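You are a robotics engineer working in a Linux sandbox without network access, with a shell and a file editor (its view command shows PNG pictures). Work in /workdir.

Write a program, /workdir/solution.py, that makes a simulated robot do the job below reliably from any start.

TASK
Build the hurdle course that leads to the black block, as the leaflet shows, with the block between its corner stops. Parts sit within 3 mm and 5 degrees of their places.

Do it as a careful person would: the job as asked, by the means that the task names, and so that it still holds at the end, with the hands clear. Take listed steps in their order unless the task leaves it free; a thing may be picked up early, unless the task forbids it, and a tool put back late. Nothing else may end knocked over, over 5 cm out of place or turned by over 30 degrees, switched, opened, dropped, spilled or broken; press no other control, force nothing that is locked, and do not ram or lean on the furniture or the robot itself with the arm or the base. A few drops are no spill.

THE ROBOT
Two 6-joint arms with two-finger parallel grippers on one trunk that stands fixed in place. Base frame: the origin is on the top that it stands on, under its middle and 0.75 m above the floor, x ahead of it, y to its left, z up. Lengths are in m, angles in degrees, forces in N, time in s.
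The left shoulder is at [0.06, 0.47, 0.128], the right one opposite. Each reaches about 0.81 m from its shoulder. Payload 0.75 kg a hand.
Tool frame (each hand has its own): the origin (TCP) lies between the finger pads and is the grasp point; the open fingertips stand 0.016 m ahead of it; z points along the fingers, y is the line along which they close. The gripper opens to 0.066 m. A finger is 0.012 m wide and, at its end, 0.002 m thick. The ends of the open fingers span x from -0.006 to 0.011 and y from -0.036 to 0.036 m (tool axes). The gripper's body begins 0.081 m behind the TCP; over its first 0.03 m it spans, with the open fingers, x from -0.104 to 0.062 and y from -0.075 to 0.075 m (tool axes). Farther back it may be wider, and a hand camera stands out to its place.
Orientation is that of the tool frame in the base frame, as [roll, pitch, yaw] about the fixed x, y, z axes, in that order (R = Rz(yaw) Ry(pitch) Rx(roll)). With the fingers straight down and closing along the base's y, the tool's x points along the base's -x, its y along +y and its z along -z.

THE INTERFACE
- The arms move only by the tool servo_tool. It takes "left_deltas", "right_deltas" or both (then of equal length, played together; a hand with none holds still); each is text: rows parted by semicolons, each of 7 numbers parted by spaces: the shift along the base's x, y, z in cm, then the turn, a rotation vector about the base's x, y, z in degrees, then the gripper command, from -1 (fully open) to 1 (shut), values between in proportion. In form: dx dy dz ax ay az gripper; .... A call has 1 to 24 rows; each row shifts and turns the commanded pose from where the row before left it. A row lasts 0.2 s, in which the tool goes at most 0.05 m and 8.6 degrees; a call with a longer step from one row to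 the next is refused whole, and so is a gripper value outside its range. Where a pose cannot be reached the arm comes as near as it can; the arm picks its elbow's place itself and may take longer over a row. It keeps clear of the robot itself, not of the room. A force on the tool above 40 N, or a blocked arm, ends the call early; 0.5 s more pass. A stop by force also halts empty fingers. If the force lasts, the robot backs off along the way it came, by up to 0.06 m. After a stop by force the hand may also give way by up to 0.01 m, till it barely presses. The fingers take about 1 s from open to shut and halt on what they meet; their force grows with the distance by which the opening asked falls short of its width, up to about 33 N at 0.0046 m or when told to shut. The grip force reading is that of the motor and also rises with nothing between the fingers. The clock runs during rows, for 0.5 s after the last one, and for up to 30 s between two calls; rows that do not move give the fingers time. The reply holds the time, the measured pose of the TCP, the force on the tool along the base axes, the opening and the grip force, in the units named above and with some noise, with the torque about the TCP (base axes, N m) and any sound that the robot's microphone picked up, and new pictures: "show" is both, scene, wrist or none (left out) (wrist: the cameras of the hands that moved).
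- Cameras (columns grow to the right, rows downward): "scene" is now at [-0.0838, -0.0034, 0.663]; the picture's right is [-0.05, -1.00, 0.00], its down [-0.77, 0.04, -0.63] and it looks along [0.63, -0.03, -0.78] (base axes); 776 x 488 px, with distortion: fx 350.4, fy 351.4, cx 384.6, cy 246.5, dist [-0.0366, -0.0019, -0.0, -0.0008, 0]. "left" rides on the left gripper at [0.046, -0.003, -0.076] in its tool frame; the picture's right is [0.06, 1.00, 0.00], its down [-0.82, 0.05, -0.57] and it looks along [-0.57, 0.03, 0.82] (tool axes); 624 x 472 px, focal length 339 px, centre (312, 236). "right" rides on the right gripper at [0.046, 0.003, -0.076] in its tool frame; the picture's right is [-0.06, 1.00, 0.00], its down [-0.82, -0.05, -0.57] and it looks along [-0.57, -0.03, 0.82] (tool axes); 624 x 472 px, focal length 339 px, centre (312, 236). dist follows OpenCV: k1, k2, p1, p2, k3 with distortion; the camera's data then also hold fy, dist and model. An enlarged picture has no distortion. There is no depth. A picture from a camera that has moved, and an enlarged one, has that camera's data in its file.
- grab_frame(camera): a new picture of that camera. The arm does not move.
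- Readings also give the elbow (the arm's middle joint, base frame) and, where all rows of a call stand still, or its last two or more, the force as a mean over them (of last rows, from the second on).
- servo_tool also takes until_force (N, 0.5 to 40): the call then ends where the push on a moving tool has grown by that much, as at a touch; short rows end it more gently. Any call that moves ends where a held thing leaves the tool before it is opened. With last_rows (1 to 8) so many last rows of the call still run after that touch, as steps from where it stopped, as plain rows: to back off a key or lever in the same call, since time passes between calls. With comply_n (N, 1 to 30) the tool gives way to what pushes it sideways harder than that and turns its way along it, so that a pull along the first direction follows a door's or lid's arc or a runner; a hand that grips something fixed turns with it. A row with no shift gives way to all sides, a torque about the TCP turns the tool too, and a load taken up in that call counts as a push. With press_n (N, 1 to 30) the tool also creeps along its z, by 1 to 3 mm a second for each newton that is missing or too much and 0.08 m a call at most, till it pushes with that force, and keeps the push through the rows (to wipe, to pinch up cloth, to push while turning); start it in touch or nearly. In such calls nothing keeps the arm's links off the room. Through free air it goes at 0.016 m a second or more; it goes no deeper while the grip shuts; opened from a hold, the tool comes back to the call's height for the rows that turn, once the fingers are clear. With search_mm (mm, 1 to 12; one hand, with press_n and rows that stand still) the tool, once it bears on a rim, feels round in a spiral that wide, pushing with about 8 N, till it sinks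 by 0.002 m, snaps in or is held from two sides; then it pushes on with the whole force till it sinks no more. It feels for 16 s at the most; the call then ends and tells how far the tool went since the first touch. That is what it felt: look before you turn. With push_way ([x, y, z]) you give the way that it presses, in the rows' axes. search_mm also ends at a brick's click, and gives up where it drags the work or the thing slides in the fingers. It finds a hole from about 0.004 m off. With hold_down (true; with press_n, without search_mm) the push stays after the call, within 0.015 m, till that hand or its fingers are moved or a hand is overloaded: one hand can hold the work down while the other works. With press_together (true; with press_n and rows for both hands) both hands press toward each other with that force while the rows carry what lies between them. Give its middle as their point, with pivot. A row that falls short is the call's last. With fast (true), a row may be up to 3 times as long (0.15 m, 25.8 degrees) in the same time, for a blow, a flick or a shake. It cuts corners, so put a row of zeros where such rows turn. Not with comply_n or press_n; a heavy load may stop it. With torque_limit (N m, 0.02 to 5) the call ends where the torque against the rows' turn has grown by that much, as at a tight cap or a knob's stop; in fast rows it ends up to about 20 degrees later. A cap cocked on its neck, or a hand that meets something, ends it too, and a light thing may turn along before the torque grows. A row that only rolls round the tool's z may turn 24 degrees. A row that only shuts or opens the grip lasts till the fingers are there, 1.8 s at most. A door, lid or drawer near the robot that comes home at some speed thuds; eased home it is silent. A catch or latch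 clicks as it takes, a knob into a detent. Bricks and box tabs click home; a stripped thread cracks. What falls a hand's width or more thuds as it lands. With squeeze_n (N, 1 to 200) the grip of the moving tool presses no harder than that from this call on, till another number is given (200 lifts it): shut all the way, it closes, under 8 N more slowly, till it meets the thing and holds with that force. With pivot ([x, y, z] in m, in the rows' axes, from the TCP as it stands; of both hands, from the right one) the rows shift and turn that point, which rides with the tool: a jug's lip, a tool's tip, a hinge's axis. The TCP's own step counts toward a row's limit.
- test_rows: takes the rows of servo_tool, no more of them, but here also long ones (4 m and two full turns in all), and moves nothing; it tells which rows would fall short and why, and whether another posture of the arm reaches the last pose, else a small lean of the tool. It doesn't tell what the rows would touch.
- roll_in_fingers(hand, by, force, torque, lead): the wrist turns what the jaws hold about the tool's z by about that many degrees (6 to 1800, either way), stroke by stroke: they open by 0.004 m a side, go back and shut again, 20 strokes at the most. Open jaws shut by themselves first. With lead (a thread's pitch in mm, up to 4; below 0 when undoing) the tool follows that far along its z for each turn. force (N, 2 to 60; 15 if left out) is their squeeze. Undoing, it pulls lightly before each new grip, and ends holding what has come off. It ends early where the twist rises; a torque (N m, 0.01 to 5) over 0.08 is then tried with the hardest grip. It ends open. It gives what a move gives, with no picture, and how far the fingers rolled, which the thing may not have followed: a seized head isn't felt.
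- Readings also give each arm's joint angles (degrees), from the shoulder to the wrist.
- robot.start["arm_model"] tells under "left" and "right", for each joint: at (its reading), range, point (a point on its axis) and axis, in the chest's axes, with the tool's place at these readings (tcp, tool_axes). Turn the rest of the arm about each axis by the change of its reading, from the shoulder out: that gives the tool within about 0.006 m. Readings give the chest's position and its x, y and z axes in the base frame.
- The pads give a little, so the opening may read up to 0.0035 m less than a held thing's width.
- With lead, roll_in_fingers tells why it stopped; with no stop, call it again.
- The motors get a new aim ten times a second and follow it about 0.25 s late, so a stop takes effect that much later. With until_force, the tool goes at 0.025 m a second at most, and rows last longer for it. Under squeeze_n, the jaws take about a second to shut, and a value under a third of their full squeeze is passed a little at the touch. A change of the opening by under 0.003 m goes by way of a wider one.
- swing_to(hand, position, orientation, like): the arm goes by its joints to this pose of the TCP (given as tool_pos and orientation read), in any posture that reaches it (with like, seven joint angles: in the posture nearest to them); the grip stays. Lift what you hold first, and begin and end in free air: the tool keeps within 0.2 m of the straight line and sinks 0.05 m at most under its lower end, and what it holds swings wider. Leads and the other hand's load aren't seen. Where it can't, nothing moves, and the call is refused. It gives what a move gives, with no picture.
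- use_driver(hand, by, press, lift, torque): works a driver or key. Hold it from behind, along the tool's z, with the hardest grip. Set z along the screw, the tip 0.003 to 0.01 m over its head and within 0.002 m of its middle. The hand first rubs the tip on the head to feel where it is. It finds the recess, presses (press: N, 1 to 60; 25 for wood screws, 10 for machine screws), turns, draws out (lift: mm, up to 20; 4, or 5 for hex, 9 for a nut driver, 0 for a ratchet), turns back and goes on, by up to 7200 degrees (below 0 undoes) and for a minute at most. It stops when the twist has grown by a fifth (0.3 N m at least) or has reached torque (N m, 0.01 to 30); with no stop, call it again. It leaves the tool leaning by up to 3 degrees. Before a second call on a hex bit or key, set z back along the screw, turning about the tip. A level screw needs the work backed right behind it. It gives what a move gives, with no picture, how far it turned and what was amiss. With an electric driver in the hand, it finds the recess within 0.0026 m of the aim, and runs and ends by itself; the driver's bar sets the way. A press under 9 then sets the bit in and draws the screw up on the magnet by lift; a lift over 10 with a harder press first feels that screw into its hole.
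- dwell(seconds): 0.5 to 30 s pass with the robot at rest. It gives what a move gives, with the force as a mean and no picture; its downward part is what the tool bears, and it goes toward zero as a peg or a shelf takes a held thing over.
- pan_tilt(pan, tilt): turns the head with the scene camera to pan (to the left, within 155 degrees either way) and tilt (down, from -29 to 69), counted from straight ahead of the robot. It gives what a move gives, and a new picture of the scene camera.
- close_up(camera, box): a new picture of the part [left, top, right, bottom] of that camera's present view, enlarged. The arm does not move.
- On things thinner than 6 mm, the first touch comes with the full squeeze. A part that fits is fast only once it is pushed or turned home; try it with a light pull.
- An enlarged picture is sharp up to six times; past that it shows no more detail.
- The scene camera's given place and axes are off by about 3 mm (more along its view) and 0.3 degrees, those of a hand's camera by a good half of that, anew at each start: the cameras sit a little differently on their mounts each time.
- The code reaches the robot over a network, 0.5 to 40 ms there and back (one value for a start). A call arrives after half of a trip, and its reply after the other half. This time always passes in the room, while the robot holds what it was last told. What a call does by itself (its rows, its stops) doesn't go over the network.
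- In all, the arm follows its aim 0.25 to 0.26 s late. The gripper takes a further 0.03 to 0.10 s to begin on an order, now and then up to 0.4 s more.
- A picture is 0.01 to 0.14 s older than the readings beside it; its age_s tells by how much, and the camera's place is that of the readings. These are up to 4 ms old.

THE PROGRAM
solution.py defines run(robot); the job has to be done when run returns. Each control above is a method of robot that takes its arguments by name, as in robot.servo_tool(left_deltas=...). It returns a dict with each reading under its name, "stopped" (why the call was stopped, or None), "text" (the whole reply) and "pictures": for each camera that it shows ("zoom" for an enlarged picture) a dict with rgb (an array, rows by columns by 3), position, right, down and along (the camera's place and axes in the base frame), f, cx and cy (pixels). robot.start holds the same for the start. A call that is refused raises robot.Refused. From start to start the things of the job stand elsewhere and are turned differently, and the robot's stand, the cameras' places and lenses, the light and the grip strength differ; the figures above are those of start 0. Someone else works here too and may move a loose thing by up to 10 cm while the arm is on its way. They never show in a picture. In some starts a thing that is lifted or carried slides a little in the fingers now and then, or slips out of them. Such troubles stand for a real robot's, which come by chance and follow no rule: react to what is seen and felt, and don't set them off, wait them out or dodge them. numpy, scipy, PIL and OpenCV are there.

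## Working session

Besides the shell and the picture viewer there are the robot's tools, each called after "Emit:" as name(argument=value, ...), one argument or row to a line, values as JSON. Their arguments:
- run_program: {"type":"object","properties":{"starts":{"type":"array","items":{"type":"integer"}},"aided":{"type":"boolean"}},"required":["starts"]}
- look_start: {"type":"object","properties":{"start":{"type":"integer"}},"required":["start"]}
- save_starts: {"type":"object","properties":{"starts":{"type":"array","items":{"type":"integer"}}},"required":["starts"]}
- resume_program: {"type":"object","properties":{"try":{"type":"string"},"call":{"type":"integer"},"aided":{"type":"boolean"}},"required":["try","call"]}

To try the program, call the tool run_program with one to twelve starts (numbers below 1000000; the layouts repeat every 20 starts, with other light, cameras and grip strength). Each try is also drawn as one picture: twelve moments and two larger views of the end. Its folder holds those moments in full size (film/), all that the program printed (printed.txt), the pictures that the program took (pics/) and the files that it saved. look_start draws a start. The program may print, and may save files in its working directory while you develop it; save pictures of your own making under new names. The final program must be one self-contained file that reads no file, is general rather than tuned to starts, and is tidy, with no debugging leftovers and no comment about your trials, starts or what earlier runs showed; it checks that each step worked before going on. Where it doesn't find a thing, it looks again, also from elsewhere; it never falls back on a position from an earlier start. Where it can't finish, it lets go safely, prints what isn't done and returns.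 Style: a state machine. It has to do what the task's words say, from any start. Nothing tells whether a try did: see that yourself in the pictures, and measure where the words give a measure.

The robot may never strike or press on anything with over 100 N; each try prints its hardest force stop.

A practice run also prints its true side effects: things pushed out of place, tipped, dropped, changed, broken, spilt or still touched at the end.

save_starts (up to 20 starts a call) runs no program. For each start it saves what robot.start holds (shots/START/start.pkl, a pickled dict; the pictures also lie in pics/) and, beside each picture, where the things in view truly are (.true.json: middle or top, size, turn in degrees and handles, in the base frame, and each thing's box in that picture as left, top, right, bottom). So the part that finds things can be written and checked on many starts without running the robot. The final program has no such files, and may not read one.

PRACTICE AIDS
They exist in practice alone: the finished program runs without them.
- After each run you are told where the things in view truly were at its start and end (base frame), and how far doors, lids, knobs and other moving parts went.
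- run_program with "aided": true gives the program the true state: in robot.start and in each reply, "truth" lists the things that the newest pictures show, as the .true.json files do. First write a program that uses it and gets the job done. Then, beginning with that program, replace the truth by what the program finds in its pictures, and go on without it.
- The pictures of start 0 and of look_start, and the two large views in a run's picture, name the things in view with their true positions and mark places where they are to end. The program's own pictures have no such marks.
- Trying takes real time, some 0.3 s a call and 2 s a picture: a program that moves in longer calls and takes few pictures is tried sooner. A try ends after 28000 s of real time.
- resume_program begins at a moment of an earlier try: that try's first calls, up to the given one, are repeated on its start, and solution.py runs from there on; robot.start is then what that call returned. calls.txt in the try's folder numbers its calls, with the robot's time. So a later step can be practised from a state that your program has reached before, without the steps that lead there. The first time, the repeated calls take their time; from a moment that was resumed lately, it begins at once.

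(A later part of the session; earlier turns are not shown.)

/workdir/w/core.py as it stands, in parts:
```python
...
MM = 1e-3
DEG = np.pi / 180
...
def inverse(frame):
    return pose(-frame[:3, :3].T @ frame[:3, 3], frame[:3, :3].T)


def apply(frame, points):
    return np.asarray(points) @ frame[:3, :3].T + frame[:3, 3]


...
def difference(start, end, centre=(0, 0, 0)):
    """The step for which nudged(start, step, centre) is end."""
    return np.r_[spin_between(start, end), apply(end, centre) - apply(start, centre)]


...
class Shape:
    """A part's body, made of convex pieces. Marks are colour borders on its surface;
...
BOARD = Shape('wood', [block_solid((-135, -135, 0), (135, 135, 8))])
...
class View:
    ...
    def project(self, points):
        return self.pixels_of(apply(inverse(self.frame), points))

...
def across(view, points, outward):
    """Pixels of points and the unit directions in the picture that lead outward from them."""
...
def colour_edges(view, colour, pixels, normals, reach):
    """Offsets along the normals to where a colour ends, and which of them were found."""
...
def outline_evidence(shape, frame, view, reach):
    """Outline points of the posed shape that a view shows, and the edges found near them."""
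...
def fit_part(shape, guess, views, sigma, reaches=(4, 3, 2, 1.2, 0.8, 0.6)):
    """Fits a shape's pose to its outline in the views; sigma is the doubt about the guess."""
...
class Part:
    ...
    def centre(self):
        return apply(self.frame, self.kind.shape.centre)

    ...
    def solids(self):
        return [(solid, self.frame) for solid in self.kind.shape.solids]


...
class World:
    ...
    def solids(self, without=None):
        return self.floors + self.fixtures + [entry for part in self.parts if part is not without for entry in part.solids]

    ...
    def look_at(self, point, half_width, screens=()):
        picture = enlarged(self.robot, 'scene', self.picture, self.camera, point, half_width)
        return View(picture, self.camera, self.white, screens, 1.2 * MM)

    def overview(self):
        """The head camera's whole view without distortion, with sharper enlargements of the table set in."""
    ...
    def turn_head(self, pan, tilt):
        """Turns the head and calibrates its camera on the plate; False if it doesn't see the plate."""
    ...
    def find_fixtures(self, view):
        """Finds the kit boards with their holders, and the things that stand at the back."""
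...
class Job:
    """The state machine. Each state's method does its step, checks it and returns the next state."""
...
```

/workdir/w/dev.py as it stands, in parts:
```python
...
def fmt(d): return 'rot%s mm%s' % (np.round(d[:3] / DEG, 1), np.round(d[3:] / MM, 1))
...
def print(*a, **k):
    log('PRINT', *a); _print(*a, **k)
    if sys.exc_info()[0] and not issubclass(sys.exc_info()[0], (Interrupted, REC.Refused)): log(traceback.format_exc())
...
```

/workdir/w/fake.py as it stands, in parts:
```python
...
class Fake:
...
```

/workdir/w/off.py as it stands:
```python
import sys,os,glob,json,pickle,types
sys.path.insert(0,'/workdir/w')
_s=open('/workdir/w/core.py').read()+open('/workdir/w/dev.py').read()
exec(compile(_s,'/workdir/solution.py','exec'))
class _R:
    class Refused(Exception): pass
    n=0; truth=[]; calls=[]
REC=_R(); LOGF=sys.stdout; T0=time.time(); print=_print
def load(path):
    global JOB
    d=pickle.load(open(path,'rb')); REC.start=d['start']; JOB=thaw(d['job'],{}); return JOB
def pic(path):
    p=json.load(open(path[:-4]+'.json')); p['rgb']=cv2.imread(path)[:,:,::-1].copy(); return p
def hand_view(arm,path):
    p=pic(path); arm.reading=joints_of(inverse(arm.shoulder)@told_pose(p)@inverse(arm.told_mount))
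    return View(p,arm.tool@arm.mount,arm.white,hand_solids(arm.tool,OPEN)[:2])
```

View /workdir/w/a.png

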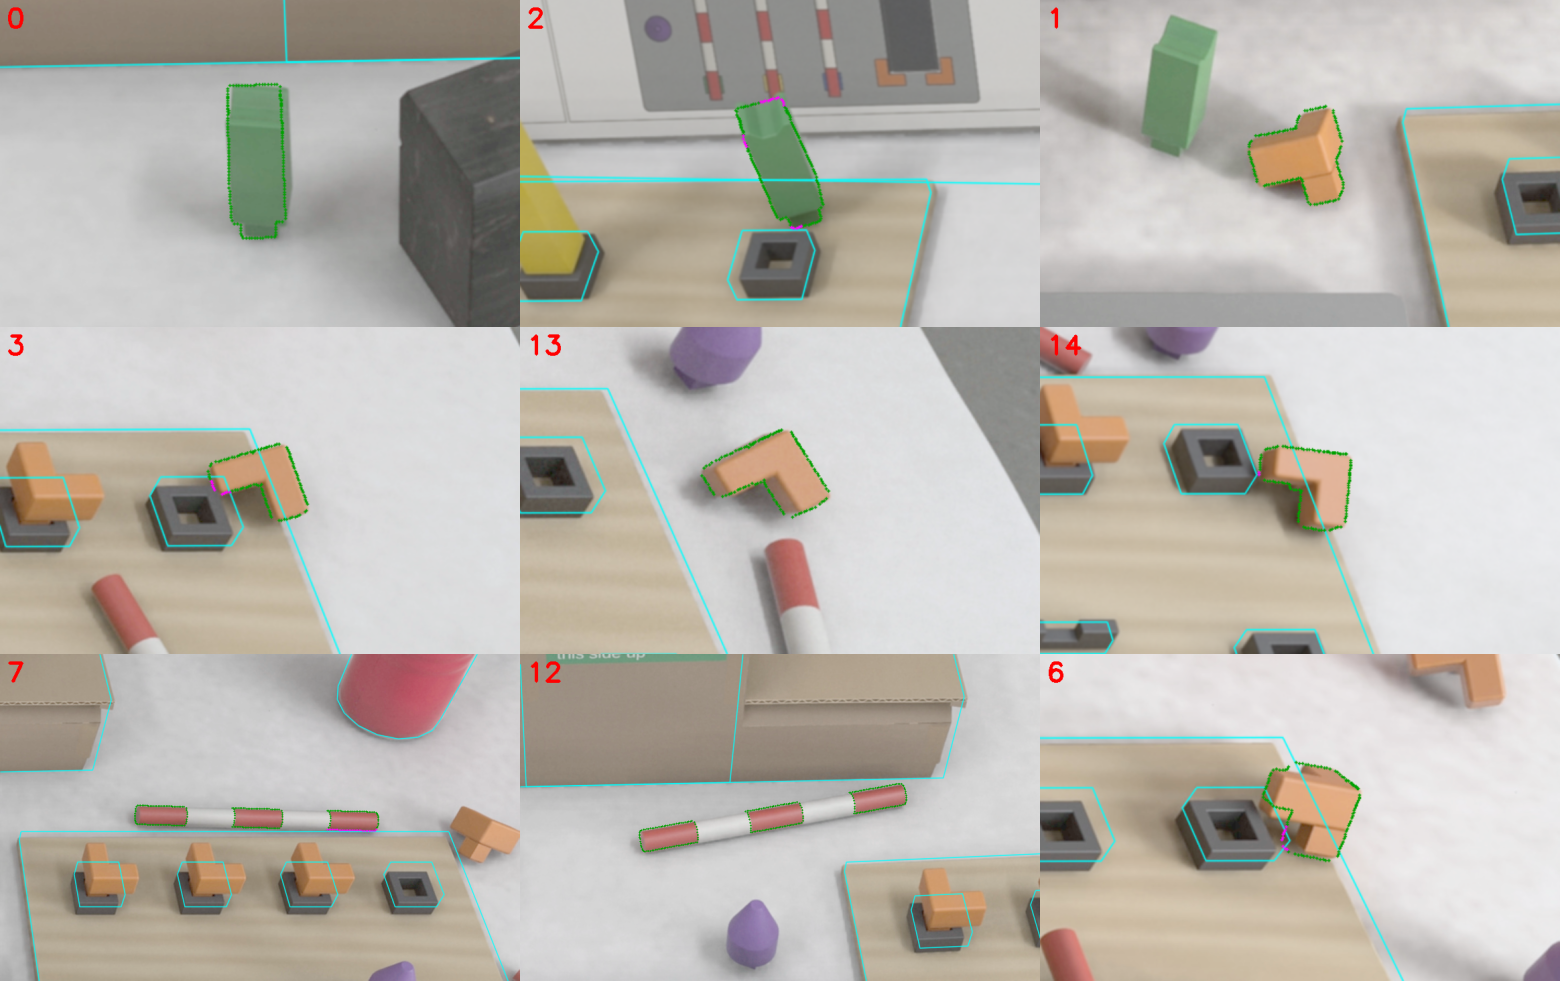

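```bash
cd /workdir/w && cat > v2.py <<'E'
from tp2 import *
import off
for n in (22,24,29,34,37,39):
    R=fake.Fake(n); J=off.JOB=Job(R); W=J.world; W.turn_head(0,52); W.find_fixtures(W.overview()); v=W.overview()
    offp=np.r_[W.plate[:2,3]-(np.round((W.plate[:2,3]-[.03,0])/.05)*.05+[.03,0]),0]
    boards=[f for s,f in W.floors if s is BOARD.solids[0]]
    for b in boards:
        print(n,'board',((b[:3,3]-offp)/MM).round(1)[:2],'yaw %.1f'%(np.arctan2(b[1,0],b[0,0])/DEG),end=' edges ')
        for ax,sg in((0,1),(0,-1),(1,1),(1,-1)):
            t=np.linspace(-.11,.11,40); P=np.zeros((40,3)); P[:,ax]=sg*.135; P[:,1-ax]=t; o=np.zeros(3); o[ax]=sg; ow=b[:3,:3]@o
            P[:,2]=0 if (v.eye-apply(b,P[20]))@ow>0 else .008
            Pw=apply(b,P); c=W.look_at(Pw[20],.09); px,nr=across(c,Pw,np.tile(ow,(40,1))); d,f=colour_edges(c,'wood',px,nr,15)
            k=((c.project(Pw+ow*MM)-px)*nr).sum(1); print('%s%s:%.1f(z%d)'%('+' if sg>0 else '-','xy'[ax],np.median((d/k)[f]) if f.any() else np.nan,P[0,2]/MM),end=' ')
        out=[]
        for s,f in W.floors:
            if f is b and s.size<.03:
                sh=Shape('black',[s]); c=W.look_at(apply(b,s.centre),.035); ft=fit_part(sh,b,[c],np.r_[1e-4,1e-4,1e-3,.004,.004,1e-5])
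                if ft.match>.6: out.append('%s%s'%((s.centre[:2]/MM).astype(int),(apply(inverse(b),ft.frame[:3,3])[:2]/MM).round(1)))
        print('\n      holders',' '.join(out))
E
python v2.py | grep -v sight
```

```text
22 board [ 376.8 -280.7] yaw 0.4 edges +x:-0.4(z8) -x:0.2(z0) +y:-0.0(z0) -y:-1.0(z8) 
      holders 
22 board [373.8 383.5] yaw 0.2 edges +x:-0.8(z8) -x:-0.3(z0) +y:-4.8(z8) -y:2.8(z0) 
      holders 
24 board [ 324.1 -332.9] yaw -0.2 edges +x:-1.5(z8) -x:-0.1(z0) +y:2.6(z0) -y:-3.6(z8) 
      holders 
24 board [329.1 362.9] yaw -0.8 edges +x:-0.4(z8) -x:-1.1(z0) +y:0.9(z8) -y:-1.5(z0) 
      holders 
29 board [ 375.3 -332. ] yaw 0.1 edges +x:-0.6(z8) -x:0.4(z0) +y:2.0(z0) -y:-2.5(z8) 
      holders 
29 board [358.3 357. ] yaw 2.4 edges +x:-0.9(z8) -x:-0.3(z0) +y:-0.5(z8) -y:-0.8(z0) 
      holders 
34 board [ 325.5 -276.7] yaw 0.3 edges +x:1.2(z8) -x:-1.3(z0) +y:-4.4(z0) -y:2.6(z8) 
      holders 
34 board [296.9 383. ] yaw -1.3 edges +x:-6.2(z8) -x:5.2(z0) +y:-1.2(z8) -y:-0.6(z0) 
      holders 
37 board [ 377.  -281.8] yaw 0.3 edges +x:-0.6(z8) -x:-0.0(z0) +y:1.9(z0) -y:-2.7(z8) 
      holders 
37 board [381.9 373. ] yaw -0.2 edges +x:-0.1(z8) -x:-0.5(z0) +y:-0.3(z8) -y:-1.0(z0) 
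      holders 
39 board [ 355.3 -404.4] yaw -8.8 edges +x:-0.0(z8) -x:-0.2(z0) +y:3.3(z0) -y:-2.7(z8) 
      holders 
39 board [367.5 288.4] yaw -1.5 edges +x:-0.2(z8) -x:-0.5(z0) +y:-0.5(z8) -y:-0.8(z0) 
      holders 
```

```bash
cd /workdir/w && cat > v3.py <<'E'
from tp2 import *
import off
R=fake.Fake(34); J=off.JOB=Job(R); W=J.world; W.turn_head(0,52); v=W.overview(); W.find_fixtures(v)
ims=[]
for b in [f for s,f in W.floors if s is BOARD.solids[0]]:
    for k in range(3):
        f=fit_part(BOARD,b,[v],np.r_[1e-4,1e-4,.05,.01,.01,1e-5],(12,8,5,3,2)); print(fmt(difference(b,f.frame)),f.counts,f.hits)
        b=f.frame
    im=(v.rgb[:,:,::-1]*200).clip(0,255).astype('u1').copy()
    pts,ends,nr,sc,found=outline_evidence(BOARD,b,v,8*MM)
    for u,e,k in zip(v.project(apply(b,pts)),ends,found):
        cv2.circle(im,tuple(u.round().astype(int)),1,(255,0,0),-1); cv2.circle(im,tuple(e.round().astype(int)),1,(0,160,0) if k else (0,0,255),-1)
    c=v.project(b[:3,3]).astype(int); ims.append(im[c[1]-180:c[1]+200,c[0]-240:c[0]+240])
cv2.imwrite('a.png',cv2.resize(np.hstack(ims),None,fx=1.5,fy=1.5))
E
python v3.py | grep -v sight
```

```text
rot[-0.  -0.  -0.1] mm[0.1 0.2 0. ] [130] [60]
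rot[-0. -0. -0.] mm[-0. -0.  0.] [130] [60]
rot[-0. -0.  0.] mm[0. 0. 0.] [130] [60]
rot[-0. -0.  0.] mm[ 0.  0. -0.] [128] [42]
rot[-0. -0. -0.] mm[-0. -0. -0.] [128] [42]
rot[-0. -0.  0.] mm[-0. -0. -0.] [128] [42]
```

View /workdir/w/a.png

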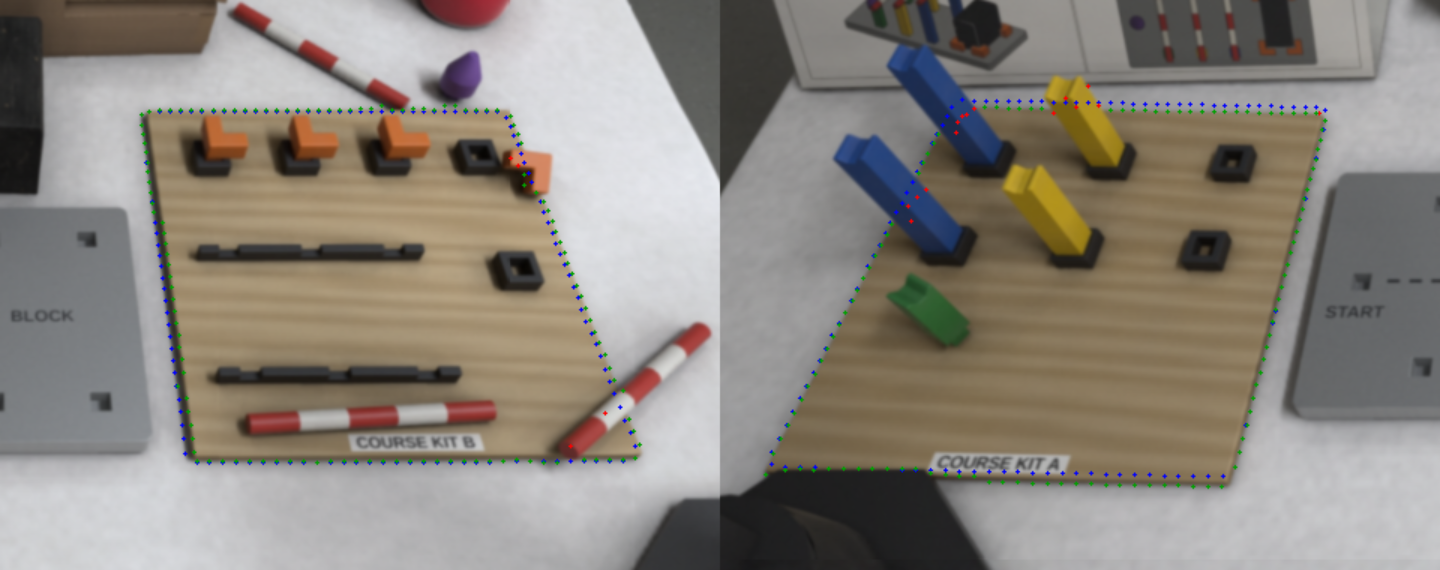

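```bash
cd /workdir; ls; wc -l src/*.py; cat src/a_geometry.py src/b_kit.py
```

```text
pics
runs
shots
solution.py
src
src_v1
start0
w
   198 src/a_geometry.py
   207 src/b_kit.py
   374 src/c_vision.py
   281 src/d_arm.py
   378 src/e_world.py
   215 src/f_plan.py
   453 src/g_job.py
  2106 total
"""Builds the hurdle course of the leaflet with two arms.

The course plate is the measuring gauge: the head camera and both arms are calibrated on its
holes and markings. Parts are found by fitting their outlines, carried over in one or more
collision-checked grasps, measured in the hand, seated by feel and then checked by eye.
All poses are 4x4 matrices in the base frame, lengths in m and angles in rad.
"""
import copy
import itertools
from collections import Counter
from dataclasses import dataclass
from enum import Enum, auto
from functools import cached_property

import cv2
import numpy as np
from scipy.spatial import ConvexHull, cKDTree
from scipy.spatial.transform import Rotation

MM = 1e-3
DEG = np.pi / 180
UP = np.array([0.0, 0.0, 1.0])


# ---------------------------------------------------------------- poses and solids

def pose(position=(0, 0, 0), rotation=None):
    result = np.eye(4)
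    result[:3, 3] = position
    if rotation is not None:
        result[:3, :3] = rotation
    return result


def turn(axis, angle):
    """The pose that turns about the x, y or z axis (0, 1 or 2)."""
    i, j = (axis + 1) % 3, (axis + 2) % 3
    result = np.eye(4)
    result[i, i] = result[j, j] = np.cos(angle)
    result[j, i] = np.sin(angle)
    result[i, j] = -result[j, i]
    return result


def inverse(frame):
    return pose(-frame[:3, :3].T @ frame[:3, 3], frame[:3, :3].T)


def apply(frame, points):
    return np.asarray(points) @ frame[:3, :3].T + frame[:3, 3]


def unit(vectors):
    return vectors / (np.linalg.norm(vectors, axis=-1, keepdims=True) + 1e-12)


def spin(vector):
    return Rotation.from_rotvec(vector).as_matrix()


def spin_between(start, end):
    """The rotation vector, in the outer frame's axes, from one pose to another."""
    return Rotation.from_matrix(end[:3, :3] @ start[:3, :3].T).as_rotvec()


def angle_between(a, b):
    return float(np.arccos(np.clip(unit(np.asarray(a)) @ unit(np.asarray(b)), -1, 1)))


def nudged(frame, step, centre=(0, 0, 0)):
    """The frame turned by step[:3] about its own point centre and shifted by step[3:]."""
    rotation = spin(step[:3]) @ frame[:3, :3]
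    return pose(apply(frame, centre) + step[3:] - rotation @ centre, rotation)


def difference(start, end, centre=(0, 0, 0)):
    """The step for which nudged(start, step, centre) is end."""
    return np.r_[spin_between(start, end), apply(end, centre) - apply(start, centre)]


def shifted(frame, shift):
    return pose(shift) @ frame


def upright_turn(direction):
    """The smallest turn that makes a direction point up."""
    direction = unit(np.asarray(direction, float))
    axis = np.cross(direction, UP)
    axis = unit(axis) if np.linalg.norm(axis) > 1e-6 else np.array([1.0, 0.0, 0.0])
    return pose(rotation=spin(axis * angle_between(direction, UP)))


class Solid:
    """A convex piece: the hull of some points, with its edges rounded outward by a radius."""

    def __init__(self, points, radius=0.0, coloured=True):
        self.points, self.radius, self.coloured = np.asarray(points, float), radius, coloured
        hull = ConvexHull(self.points)
        self.planes = np.unique(hull.equations.round(7), axis=0)
        self.centre = self.points.mean(0)
        self.size = np.linalg.norm(self.points - self.centre, axis=1).max() + radius
        edges = [(sorted(set(corners) & set(hull.simplices[other])), face, other)
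                 for face, corners in enumerate(hull.simplices) for other in hull.neighbors[face]
                 if other > face and hull.equations[face, :3] @ hull.equations[other, :3] < 0.99999]
        self.ends = self.points[[edge[0] for edge in edges]]
        self.sides = hull.equations[[edge[1:] for edge in edges]]

    def depth(self, points):
        """How far points lie inside the piece (below zero outside)."""
        return self.radius - (points @ self.planes[:, :3].T + self.planes[:, 3]).max(-1)

    def pierced(self, eye, points, margin=0.0):
        """Where the rays eye -> points enter the piece, in ray lengths (inf where they miss)."""
        room = 0.55 * self.radius + margin - (self.planes[:, :3] @ eye + self.planes[:, 3])
        slope = (points - eye) @ self.planes[:, :3].T
        cut = room / np.where(abs(slope) < 1e-12, 1e-12, slope)
        enter = np.where(slope <= -1e-12, cut, -np.inf).max(1)
        leave = np.where(slope > -1e-12, cut, np.inf).min(1)
        return np.where((enter < leave) & (leave > 0), enter, np.inf)

    def rim(self, eye, spacing):
        """Points on the outline as seen from eye, with their outward directions."""
        facing = self.sides[..., :3] @ eye + self.sides[..., 3] > 0
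        chosen = facing[:, 0] != facing[:, 1]
        start, run = self.ends[chosen, 0], self.ends[chosen, 1] - self.ends[chosen, 0]
        outward = unit(np.cross(run, start - eye))
        outward *= np.sign(((start - self.centre) * outward).sum(1))[:, None]
        seen = np.linalg.norm(np.cross(run, unit(start + run / 2 - eye)), axis=1)
        count = np.floor(seen / spacing + 0.6).astype(int)
        edge = np.repeat(np.arange(len(count)), count)
        share = (np.arange(len(edge)) - (np.cumsum(count) - count)[edge] + 0.7) / (count[edge] + 0.4)
        return start[edge] + run[edge] * share[:, None] + outward[edge] * self.radius, outward[edge]


def box_points(low, high):
    return np.array(list(itertools.product(*zip(low, high))), float)


def block_solid(low, high, radius=0.0):
    """A box given in mm."""
    return Solid(box_points(np.add(low, radius), np.subtract(high, radius)) * MM, radius * MM)


def round_points(profile, sides=28):
    """A turned shape about z from (height, radius) pairs in mm."""
    angles = np.arange(sides) * 2 * np.pi / sides
    return np.array([(r * np.cos(a), r * np.sin(a), z) for z, r in profile for a in angles]) * MM


def surface_points(points, spacing):
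    """Points spread over the hull of some points, its corners included."""
    hull = ConvexHull(points)
    spread = []
    for a, b, c in points[hull.simplices]:
        count = int(2 * max(np.linalg.norm(side) for side in (a - b, b - c, c - a)) / spacing) + 1
        shares = np.array([(i, j) for i in range(count + 1) for j in range(count + 1 - i)]) / count
        spread.append(a + shares @ np.array([b - a, c - a]))
    spread = np.vstack([points[hull.vertices]] + spread)
    return spread[np.unique(np.round(spread / spacing), axis=0, return_index=True)[1]]


class Shape:
    """A part's body, made of convex pieces. Marks are colour borders on its surface;
    a round body has an axis (0, 1 or 2), and twist is how far a fit may turn it about that."""

    def __init__(self, colour, solids, marks=None, axis=None, twist=None):
        self.colour, self.solids, self.marks, self.axis, self.twist = colour, solids, marks, axis, twist
        signs = box_points((-1, -1, -1), (1, 1, 1)) / np.sqrt(3)
        self.corners = [(s.points[:, None] + signs * s.radius).reshape(-1, 3) if s.radius else s.points
                        for s in solids]
        self.hull = np.vstack(self.corners)
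        self.hull = self.hull[ConvexHull(self.hull).vertices]
        self.centre = (self.hull.min(0) + self.hull.max(0)) / 2
        self.size = np.linalg.norm(self.hull - self.centre, axis=1).max()

    @cached_property
    def cloud(self):
        return np.vstack([surface_points(corners, max(4 * MM, self.size / 10)) for corners in self.corners])

    def outline(self, eye, spacing):
        """Points where the part's colour ends as seen from eye, with the directions out of it."""
        found = []
        for solid in self.solids:
            if solid.coloured:
                points, outward = solid.rim(eye, spacing)
                free = np.ones(len(points), bool)
                for other in self.solids:
                    if other is not solid:
                        free &= np.isinf(other.pierced(eye, points + outward * 0.25 * MM))
                found.append((points[free], outward[free]))
        if self.marks is not None:
            points, outward, normals = self.marks
            facing = (unit(eye - points) * normals).sum(1) > 0.45
            found.append((points[facing], outward[facing]))
        return np.vstack([f[0] for f in found]), np.vstack([f[1] for f in found])

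    def lowest(self, frame):
        return apply(frame, self.hull)[:, 2].min()
# ---------------------------------------------------------------- the hand, in the tool frame

OPEN = 66 * MM
FINGERTIP = 16 * MM
PAD_MIDDLE = 3 * MM
FINGER_SECTIONS = [(16, -1.5, 8.5, 2), (6, -6, 11, 6), (-45, -27, 31, 30), (-81, -30, 34, 32)]
FINGERS = {side: Solid(np.array([(x, side * y, z) for z, low, high, thickness in FINGER_SECTIONS
                                 for x in (low, high) for y in (0, thickness)]) * MM) for side in (-1, 1)}
HAND_BODY = [block_solid((-38, -77, -115), (40, 77, -79)), block_solid((-106, -26, -142), (-30, 26, -82)),
             block_solid((38, -13, -102), (66, 13, -69)), block_solid((-42, -40, -235), (42, 40, -115))]
BODY_CLOUD = np.vstack([surface_points(solid.points, 13 * MM) for solid in HAND_BODY])
FINGER_CLOUDS = {side: np.vstack([fine[fine[:, 2] > -10 * MM], coarse[coarse[:, 2] <= -10 * MM]])
                 for side, finger in FINGERS.items()
                 for fine, coarse in [(surface_points(finger.points, 3 * MM), surface_points(finger.points, 9 * MM))]}


def hand_solids(tool, opening):
    fingers = [(finger, tool @ pose((0, side * opening / 2, 0))) for side, finger in FINGERS.items()]
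    return fingers + [(solid, tool) for solid in HAND_BODY]


def finger_cloud(opening):
    return np.vstack([cloud + (0, side * opening / 2, 0) for side, cloud in FINGER_CLOUDS.items()])


# ---------------------------------------------------------------- the kit, measured in mm

PLATE_TOP = 18 * MM
PEG_LENGTH = 11 * MM
HOLDER_DEPTH = 10.7 * MM
HOLE_HALF = 6.06
START_HOLE = (0.0, 142.2)
STOP_HOLES = [(-58.95, -140.4), (58.95, -140.4), (58.95, -75.2), (-58.95, -75.2)]
BLOCK_PLACE = (0.0, -107.8)
POST_X = 59.0
HURDLES = {'blue': (-23.8, 104.6), 'yellow': (36.2, 76.6), 'green': (96.2, 48.6)}
BAR_OVER_POST = 2.0
HOLES = [START_HOLE] + STOP_HOLES + [(side * POST_X, y) for y, _ in HURDLES.values() for side in (-1, 1)]

PEG = Solid(np.vstack([box_points((-5.73, -5.73, -10), (5.73, 5.73, 0.5)),
                       box_points((-4.73, -4.73, -11), (4.73, 4.73, -10.9))]) * MM)
PLATE = Shape('grey', [block_solid((-85, -170, 0), (85, 170, 18))])
BOARD = Shape('wood', [block_solid((-135, -135, 0), (135, 135, 8))])
RACKS = [block_solid((x - 4, -36, 8), (x + 4, 114, 17)) for x in (6, -84)]
BOARD_FITTINGS = [[block_solid((x - 12.5, y - 12.5, 8), (x + 12.5, y + 12.5, 20)) for x, y in holders] + racks
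                  for holders, racks in ((itertools.product((15, 85), (-85, 0, 85)), []),
                                         ([(88, 93.5), (88, 30), (88, -33.5), (88, -97), (-8, -97)], RACKS))]
LEAFLET = Shape('paper', [Solid(np.array([(x + t, y, z) for x, z in ((0, 0), (150, 262))
                                          for y in (-212, 212) for t in (0, 4)]) * MM)])
CARTON = Shape('wood', [block_solid((0, -180, 0), (110, 180, 64)), block_solid((0, -58, 0), (106, 58, 200))])
BOTTLE = Shape('crimson', [Solid(round_points([(0, 35), (135, 37), (200, 18), (238, 17)], 16))])


def post_shape(colour, height):
    cheeks = [Solid(np.array([(x, side * y, height - z) for x in (-8.7, 8.7)
                              for y, z in ((8.7, 7.3), (8.7, 0.3), (6.8, 0.3), (2.2, 4.6), (2.1, 7.3))]) * MM, 0.3 * MM)
              for side in (-1, 1)]
    return Shape(colour, [PEG, block_solid((-9, -9, 0), (9, 9, height - 4.3), 0.3)] + cheeks)


def bar_shape():
    """Red and white stripes along x; the red ones' borders are marks."""
    along_x = turn(1, 90 * DEG)
    stripes = [Solid(apply(along_x, round_points([(start, 6), (start + 30, 6)], 16)), coloured=number % 2 == 0)
               for number, start in enumerate(range(-75, 75, 30))]
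    ring = apply(along_x, round_points([(0, 1000)], 24))
    borders = ((-45, 1), (-15, -1), (15, 1), (45, -1))
    return Shape('red', stripes, (np.vstack([ring * 6 * MM + (x * MM, 0, 0) for x, _ in borders]),
                                  np.vstack([np.tile((way, 0.0, 0.0), (24, 1)) for _, way in borders]),
                                  np.tile(ring, (4, 1))), axis=0, twist=0.01 * DEG)


@dataclass
class Grasps:
    """Ways to hold a part: the tool in the part's frame, the width held and the way back to clear it."""
    frames: np.ndarray
    widths: np.ndarray
    backs: np.ndarray
    costs: np.ndarray


def grasp_back(shape, tool):
    return FINGERTIP - apply(inverse(tool), shape.hull)[:, 2].min() + 22 * MM


def grasps_of(shape, grips, tilts, favourite):
    """Tool frames all round each grip: (heading of the closing line, centre, width, overreach, cost)."""
    found = []
    for heading, centre, width, overreach, cost in grips:
        for tilt in tilts:
            tool = (pose(np.array(centre) * MM) @ turn(2, heading * DEG) @ turn(1, (180 - tilt) * DEG)
                    @ pose((-PAD_MIDDLE, 0, overreach * MM - FINGERTIP)))
            solids = [entry for gap in (1, 8) for entry in hand_solids(tool, (width + gap) * MM)]
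            if all(solid.depth(apply(inverse(frame), shape.cloud)).max() < (-8 * MM if solid in HAND_BODY else 0)
                   for solid, frame in solids):
                found.append((tool, width * MM, grasp_back(shape, tool),
                              cost + min(((tilt - favourite) / 30) ** 2, 2.0)))
    return Grasps(*(np.array(column) for column in zip(*found)))


def quarter_turns(count):
    return [turn(2, k * 2 * np.pi / count) for k in range(count)]


@dataclass(eq=False)
class Kind:
    """A sort of part. Rests are the directions of its own frame that can point up when it lies loose;
    set_downs are (direction up when let go, direction up when settled, cost)."""
    name: str
    count: int
    shape: Shape
    symmetries: list
    rests: list
    set_downs: list
    grips: list
    tilts: range = range(-180, 180, 10)
    favourite_tilt: float = 10
    yaw_step: float = 15
    sinks: float = PEG_LENGTH

    @cached_property
    def grasps(self):
        return grasps_of(self.shape, self.grips, self.tilts, self.favourite_tilt)

    @cached_property
    def resting_turns(self):
        """The ways it can lie, without those that look the same."""
        turns = []
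        for rest, yaw in itertools.product(self.rests, np.arange(0, 360, self.yaw_step)):
            frame = turn(2, yaw * DEG) @ upright_turn(rest)
            twins = frame @ np.array(self.symmetries)
            if not turns or abs(twins[:, None] - np.array(turns)).max((2, 3)).min() > 1e-6:
                turns.append(frame)
        return turns


def tilted(roll, tilt):
    """The direction that lies tilt degrees from z, toward the heading roll."""
    return (turn(2, roll * DEG) @ turn(1, tilt * DEG))[:3, 2]


def post_kind(colour, height):
    levels = [(max(height - 45, height * 0.55), 0.0), (height - 14, 0.5), ((height - 11) / 2, 1.0)]
    return Kind(f'{colour} post', 2, post_shape(colour, height), quarter_turns(2),
                [UP, -UP, tilted(0, 90), tilted(90, 90)],
                [(UP, UP, 1.0)] + [(tilted(roll, 90), tilted(roll, 90), 0.0) for roll in (0, 90)],
                [(heading, (0, 0, level), 18, overreach, cost + extra) for heading in (0, 90)
                 for level, cost in levels for overreach, extra in ((12, 0.0), (6, 0.4))], yaw_step=10)


TIPPED = tilted(225, 40)
STOP = Kind('corner stop', 4,
            Shape('orange', [PEG, block_solid((-6, -6, 0), (22, 5.9, 16), 1.4),
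                             block_solid((-6, -6, 0), (5.9, 22, 16), 1.4)]),
            quarter_turns(1), [UP, TIPPED, -UP, tilted(0, 90), tilted(90, 90), tilted(225, 90)],
            [(TIPPED, TIPPED, 0.5)] + [(tilted(roll, tilt), tilted(roll, 90), cost)
                                       for roll in (0, 90) for tilt, cost in ((90, 0.0), (110, 1.0))],
            [(heading + flip, centre, width, overreach, cost) for flip in (0, 180)
             for heading, centre, width, overreach, cost in (
                 (0, (0, 8, 8), 28, 5, 0.0), (90, (8, 0, 8), 28, 5, 0.0), (45, (8, 8, 8), 38.4, 5, 0.6),
                 (0, (0, 8, 8), 28, 2.5, 1.2), (90, (8, 0, 8), 28, 2.5, 1.2),
                 (0, (17, 0, 8), 11.9, 4, 1.5), (90, (0, 17, 8), 11.9, 4, 1.5),
                 (0, (0, 0, -6.5), 11.5, 3, 2.0), (90, (0, 0, -6.5), 11.5, 3, 2.0))])
BLOCK = Kind('block', 1,
             Shape('black', [Solid(np.array([(x, side * y, z) for x in (-51.7, 51.7) for side in (-1, 1)
                                             for y, z in ((25.3, 0), (25.3, 70), (22.5, 76))]) * MM)]),
             quarter_turns(2), [UP, tilted(0, 90), tilted(90, 90)], [(UP, UP, 0.0)],
             [(0, (x, 0, z), 50.6, 14, cost)
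              for x, z, cost in ((0, 56, 0.0), (-15, 56, 1.5), (15, 56, 1.5), (0, 38, 2.0))],
             favourite_tilt=0, yaw_step=6, sinks=16 * MM)
POSTS = {colour: post_kind(colour, height) for colour, (_, height) in HURDLES.items()}
CONE = Kind('start cone', 1,
            Shape('purple', [PEG, Solid(round_points([(0, 13), (14.4, 13), (34.6, 3.6)], 48))], axis=2, twist=12 * DEG),
            quarter_turns(4), [UP] + [tilted(roll, tilt) for roll in (0, 22, 45, 68) for tilt in (90, 114)],
            [(UP, UP, 0.0)] + [(tilted(roll, 90), tilted(roll, 90), 1.0) for roll in range(0, 90, 15)],
            [(heading, (0, 0, 7.2), 26, overreach, cost) for heading in range(0, 90, 15)
             for overreach, cost in ((4.2, 0.0), (8, 0.2))], tilts=range(25, 320, 10), favourite_tilt=25)
BAR = Kind('bar', 3, bar_shape(),
           [turn(0, roll * DEG) @ flip for roll in range(0, 360, 10) for flip in quarter_turns(2)], [UP], [(UP, UP, 0.0)],
           [(0, (x, 0, 0), 12, 4, min((x / 25) ** 2, 3 + abs(x) / 30))
            for x in (0, -15, 15, -30, 30, -45, 45, -57, 57, -69, 69)],
           tilts=range(-30, 41, 10), favourite_tilt=0, yaw_step=3, sinks=5 * MM)
KINDS = [STOP, BLOCK, *POSTS.values(), CONE, BAR]


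@dataclass(eq=False)
class Goal:
    """A place of the course; goals of one step may be filled in any order."""
    step: int
    kind: Kind
    frame: np.ndarray
    name: str


def course_goals(plate):
    """The places in the leaflet's order; the bars go from the lowest to the highest."""
    def at(x, y, height=0.0, yaw=0):
        return plate @ pose((x * MM, y * MM, PLATE_TOP + height * MM)) @ turn(2, yaw * DEG)

    steps = [[(STOP, at(*hole, yaw=90 * k), f'corner stop {k + 1}') for k, hole in enumerate(STOP_HOLES)],
             [(BLOCK, at(*BLOCK_PLACE), 'block')]]
    steps += [[(POSTS[colour], at(side * POST_X, y), f'{word} {colour} post') for side, word in ((1, 'far'), (-1, 'near'))]
              for colour, (y, _) in HURDLES.items()]
    steps += [[(CONE, at(*START_HOLE), 'start cone')]]
    steps += [[(BAR, at(0, y, height + BAR_OVER_POST), f'bar on the {colour} posts')]
              for colour, (y, height) in reversed(HURDLES.items())]
    return [Goal(number, *entry) for number, step in enumerate(steps) for entry in step]
```

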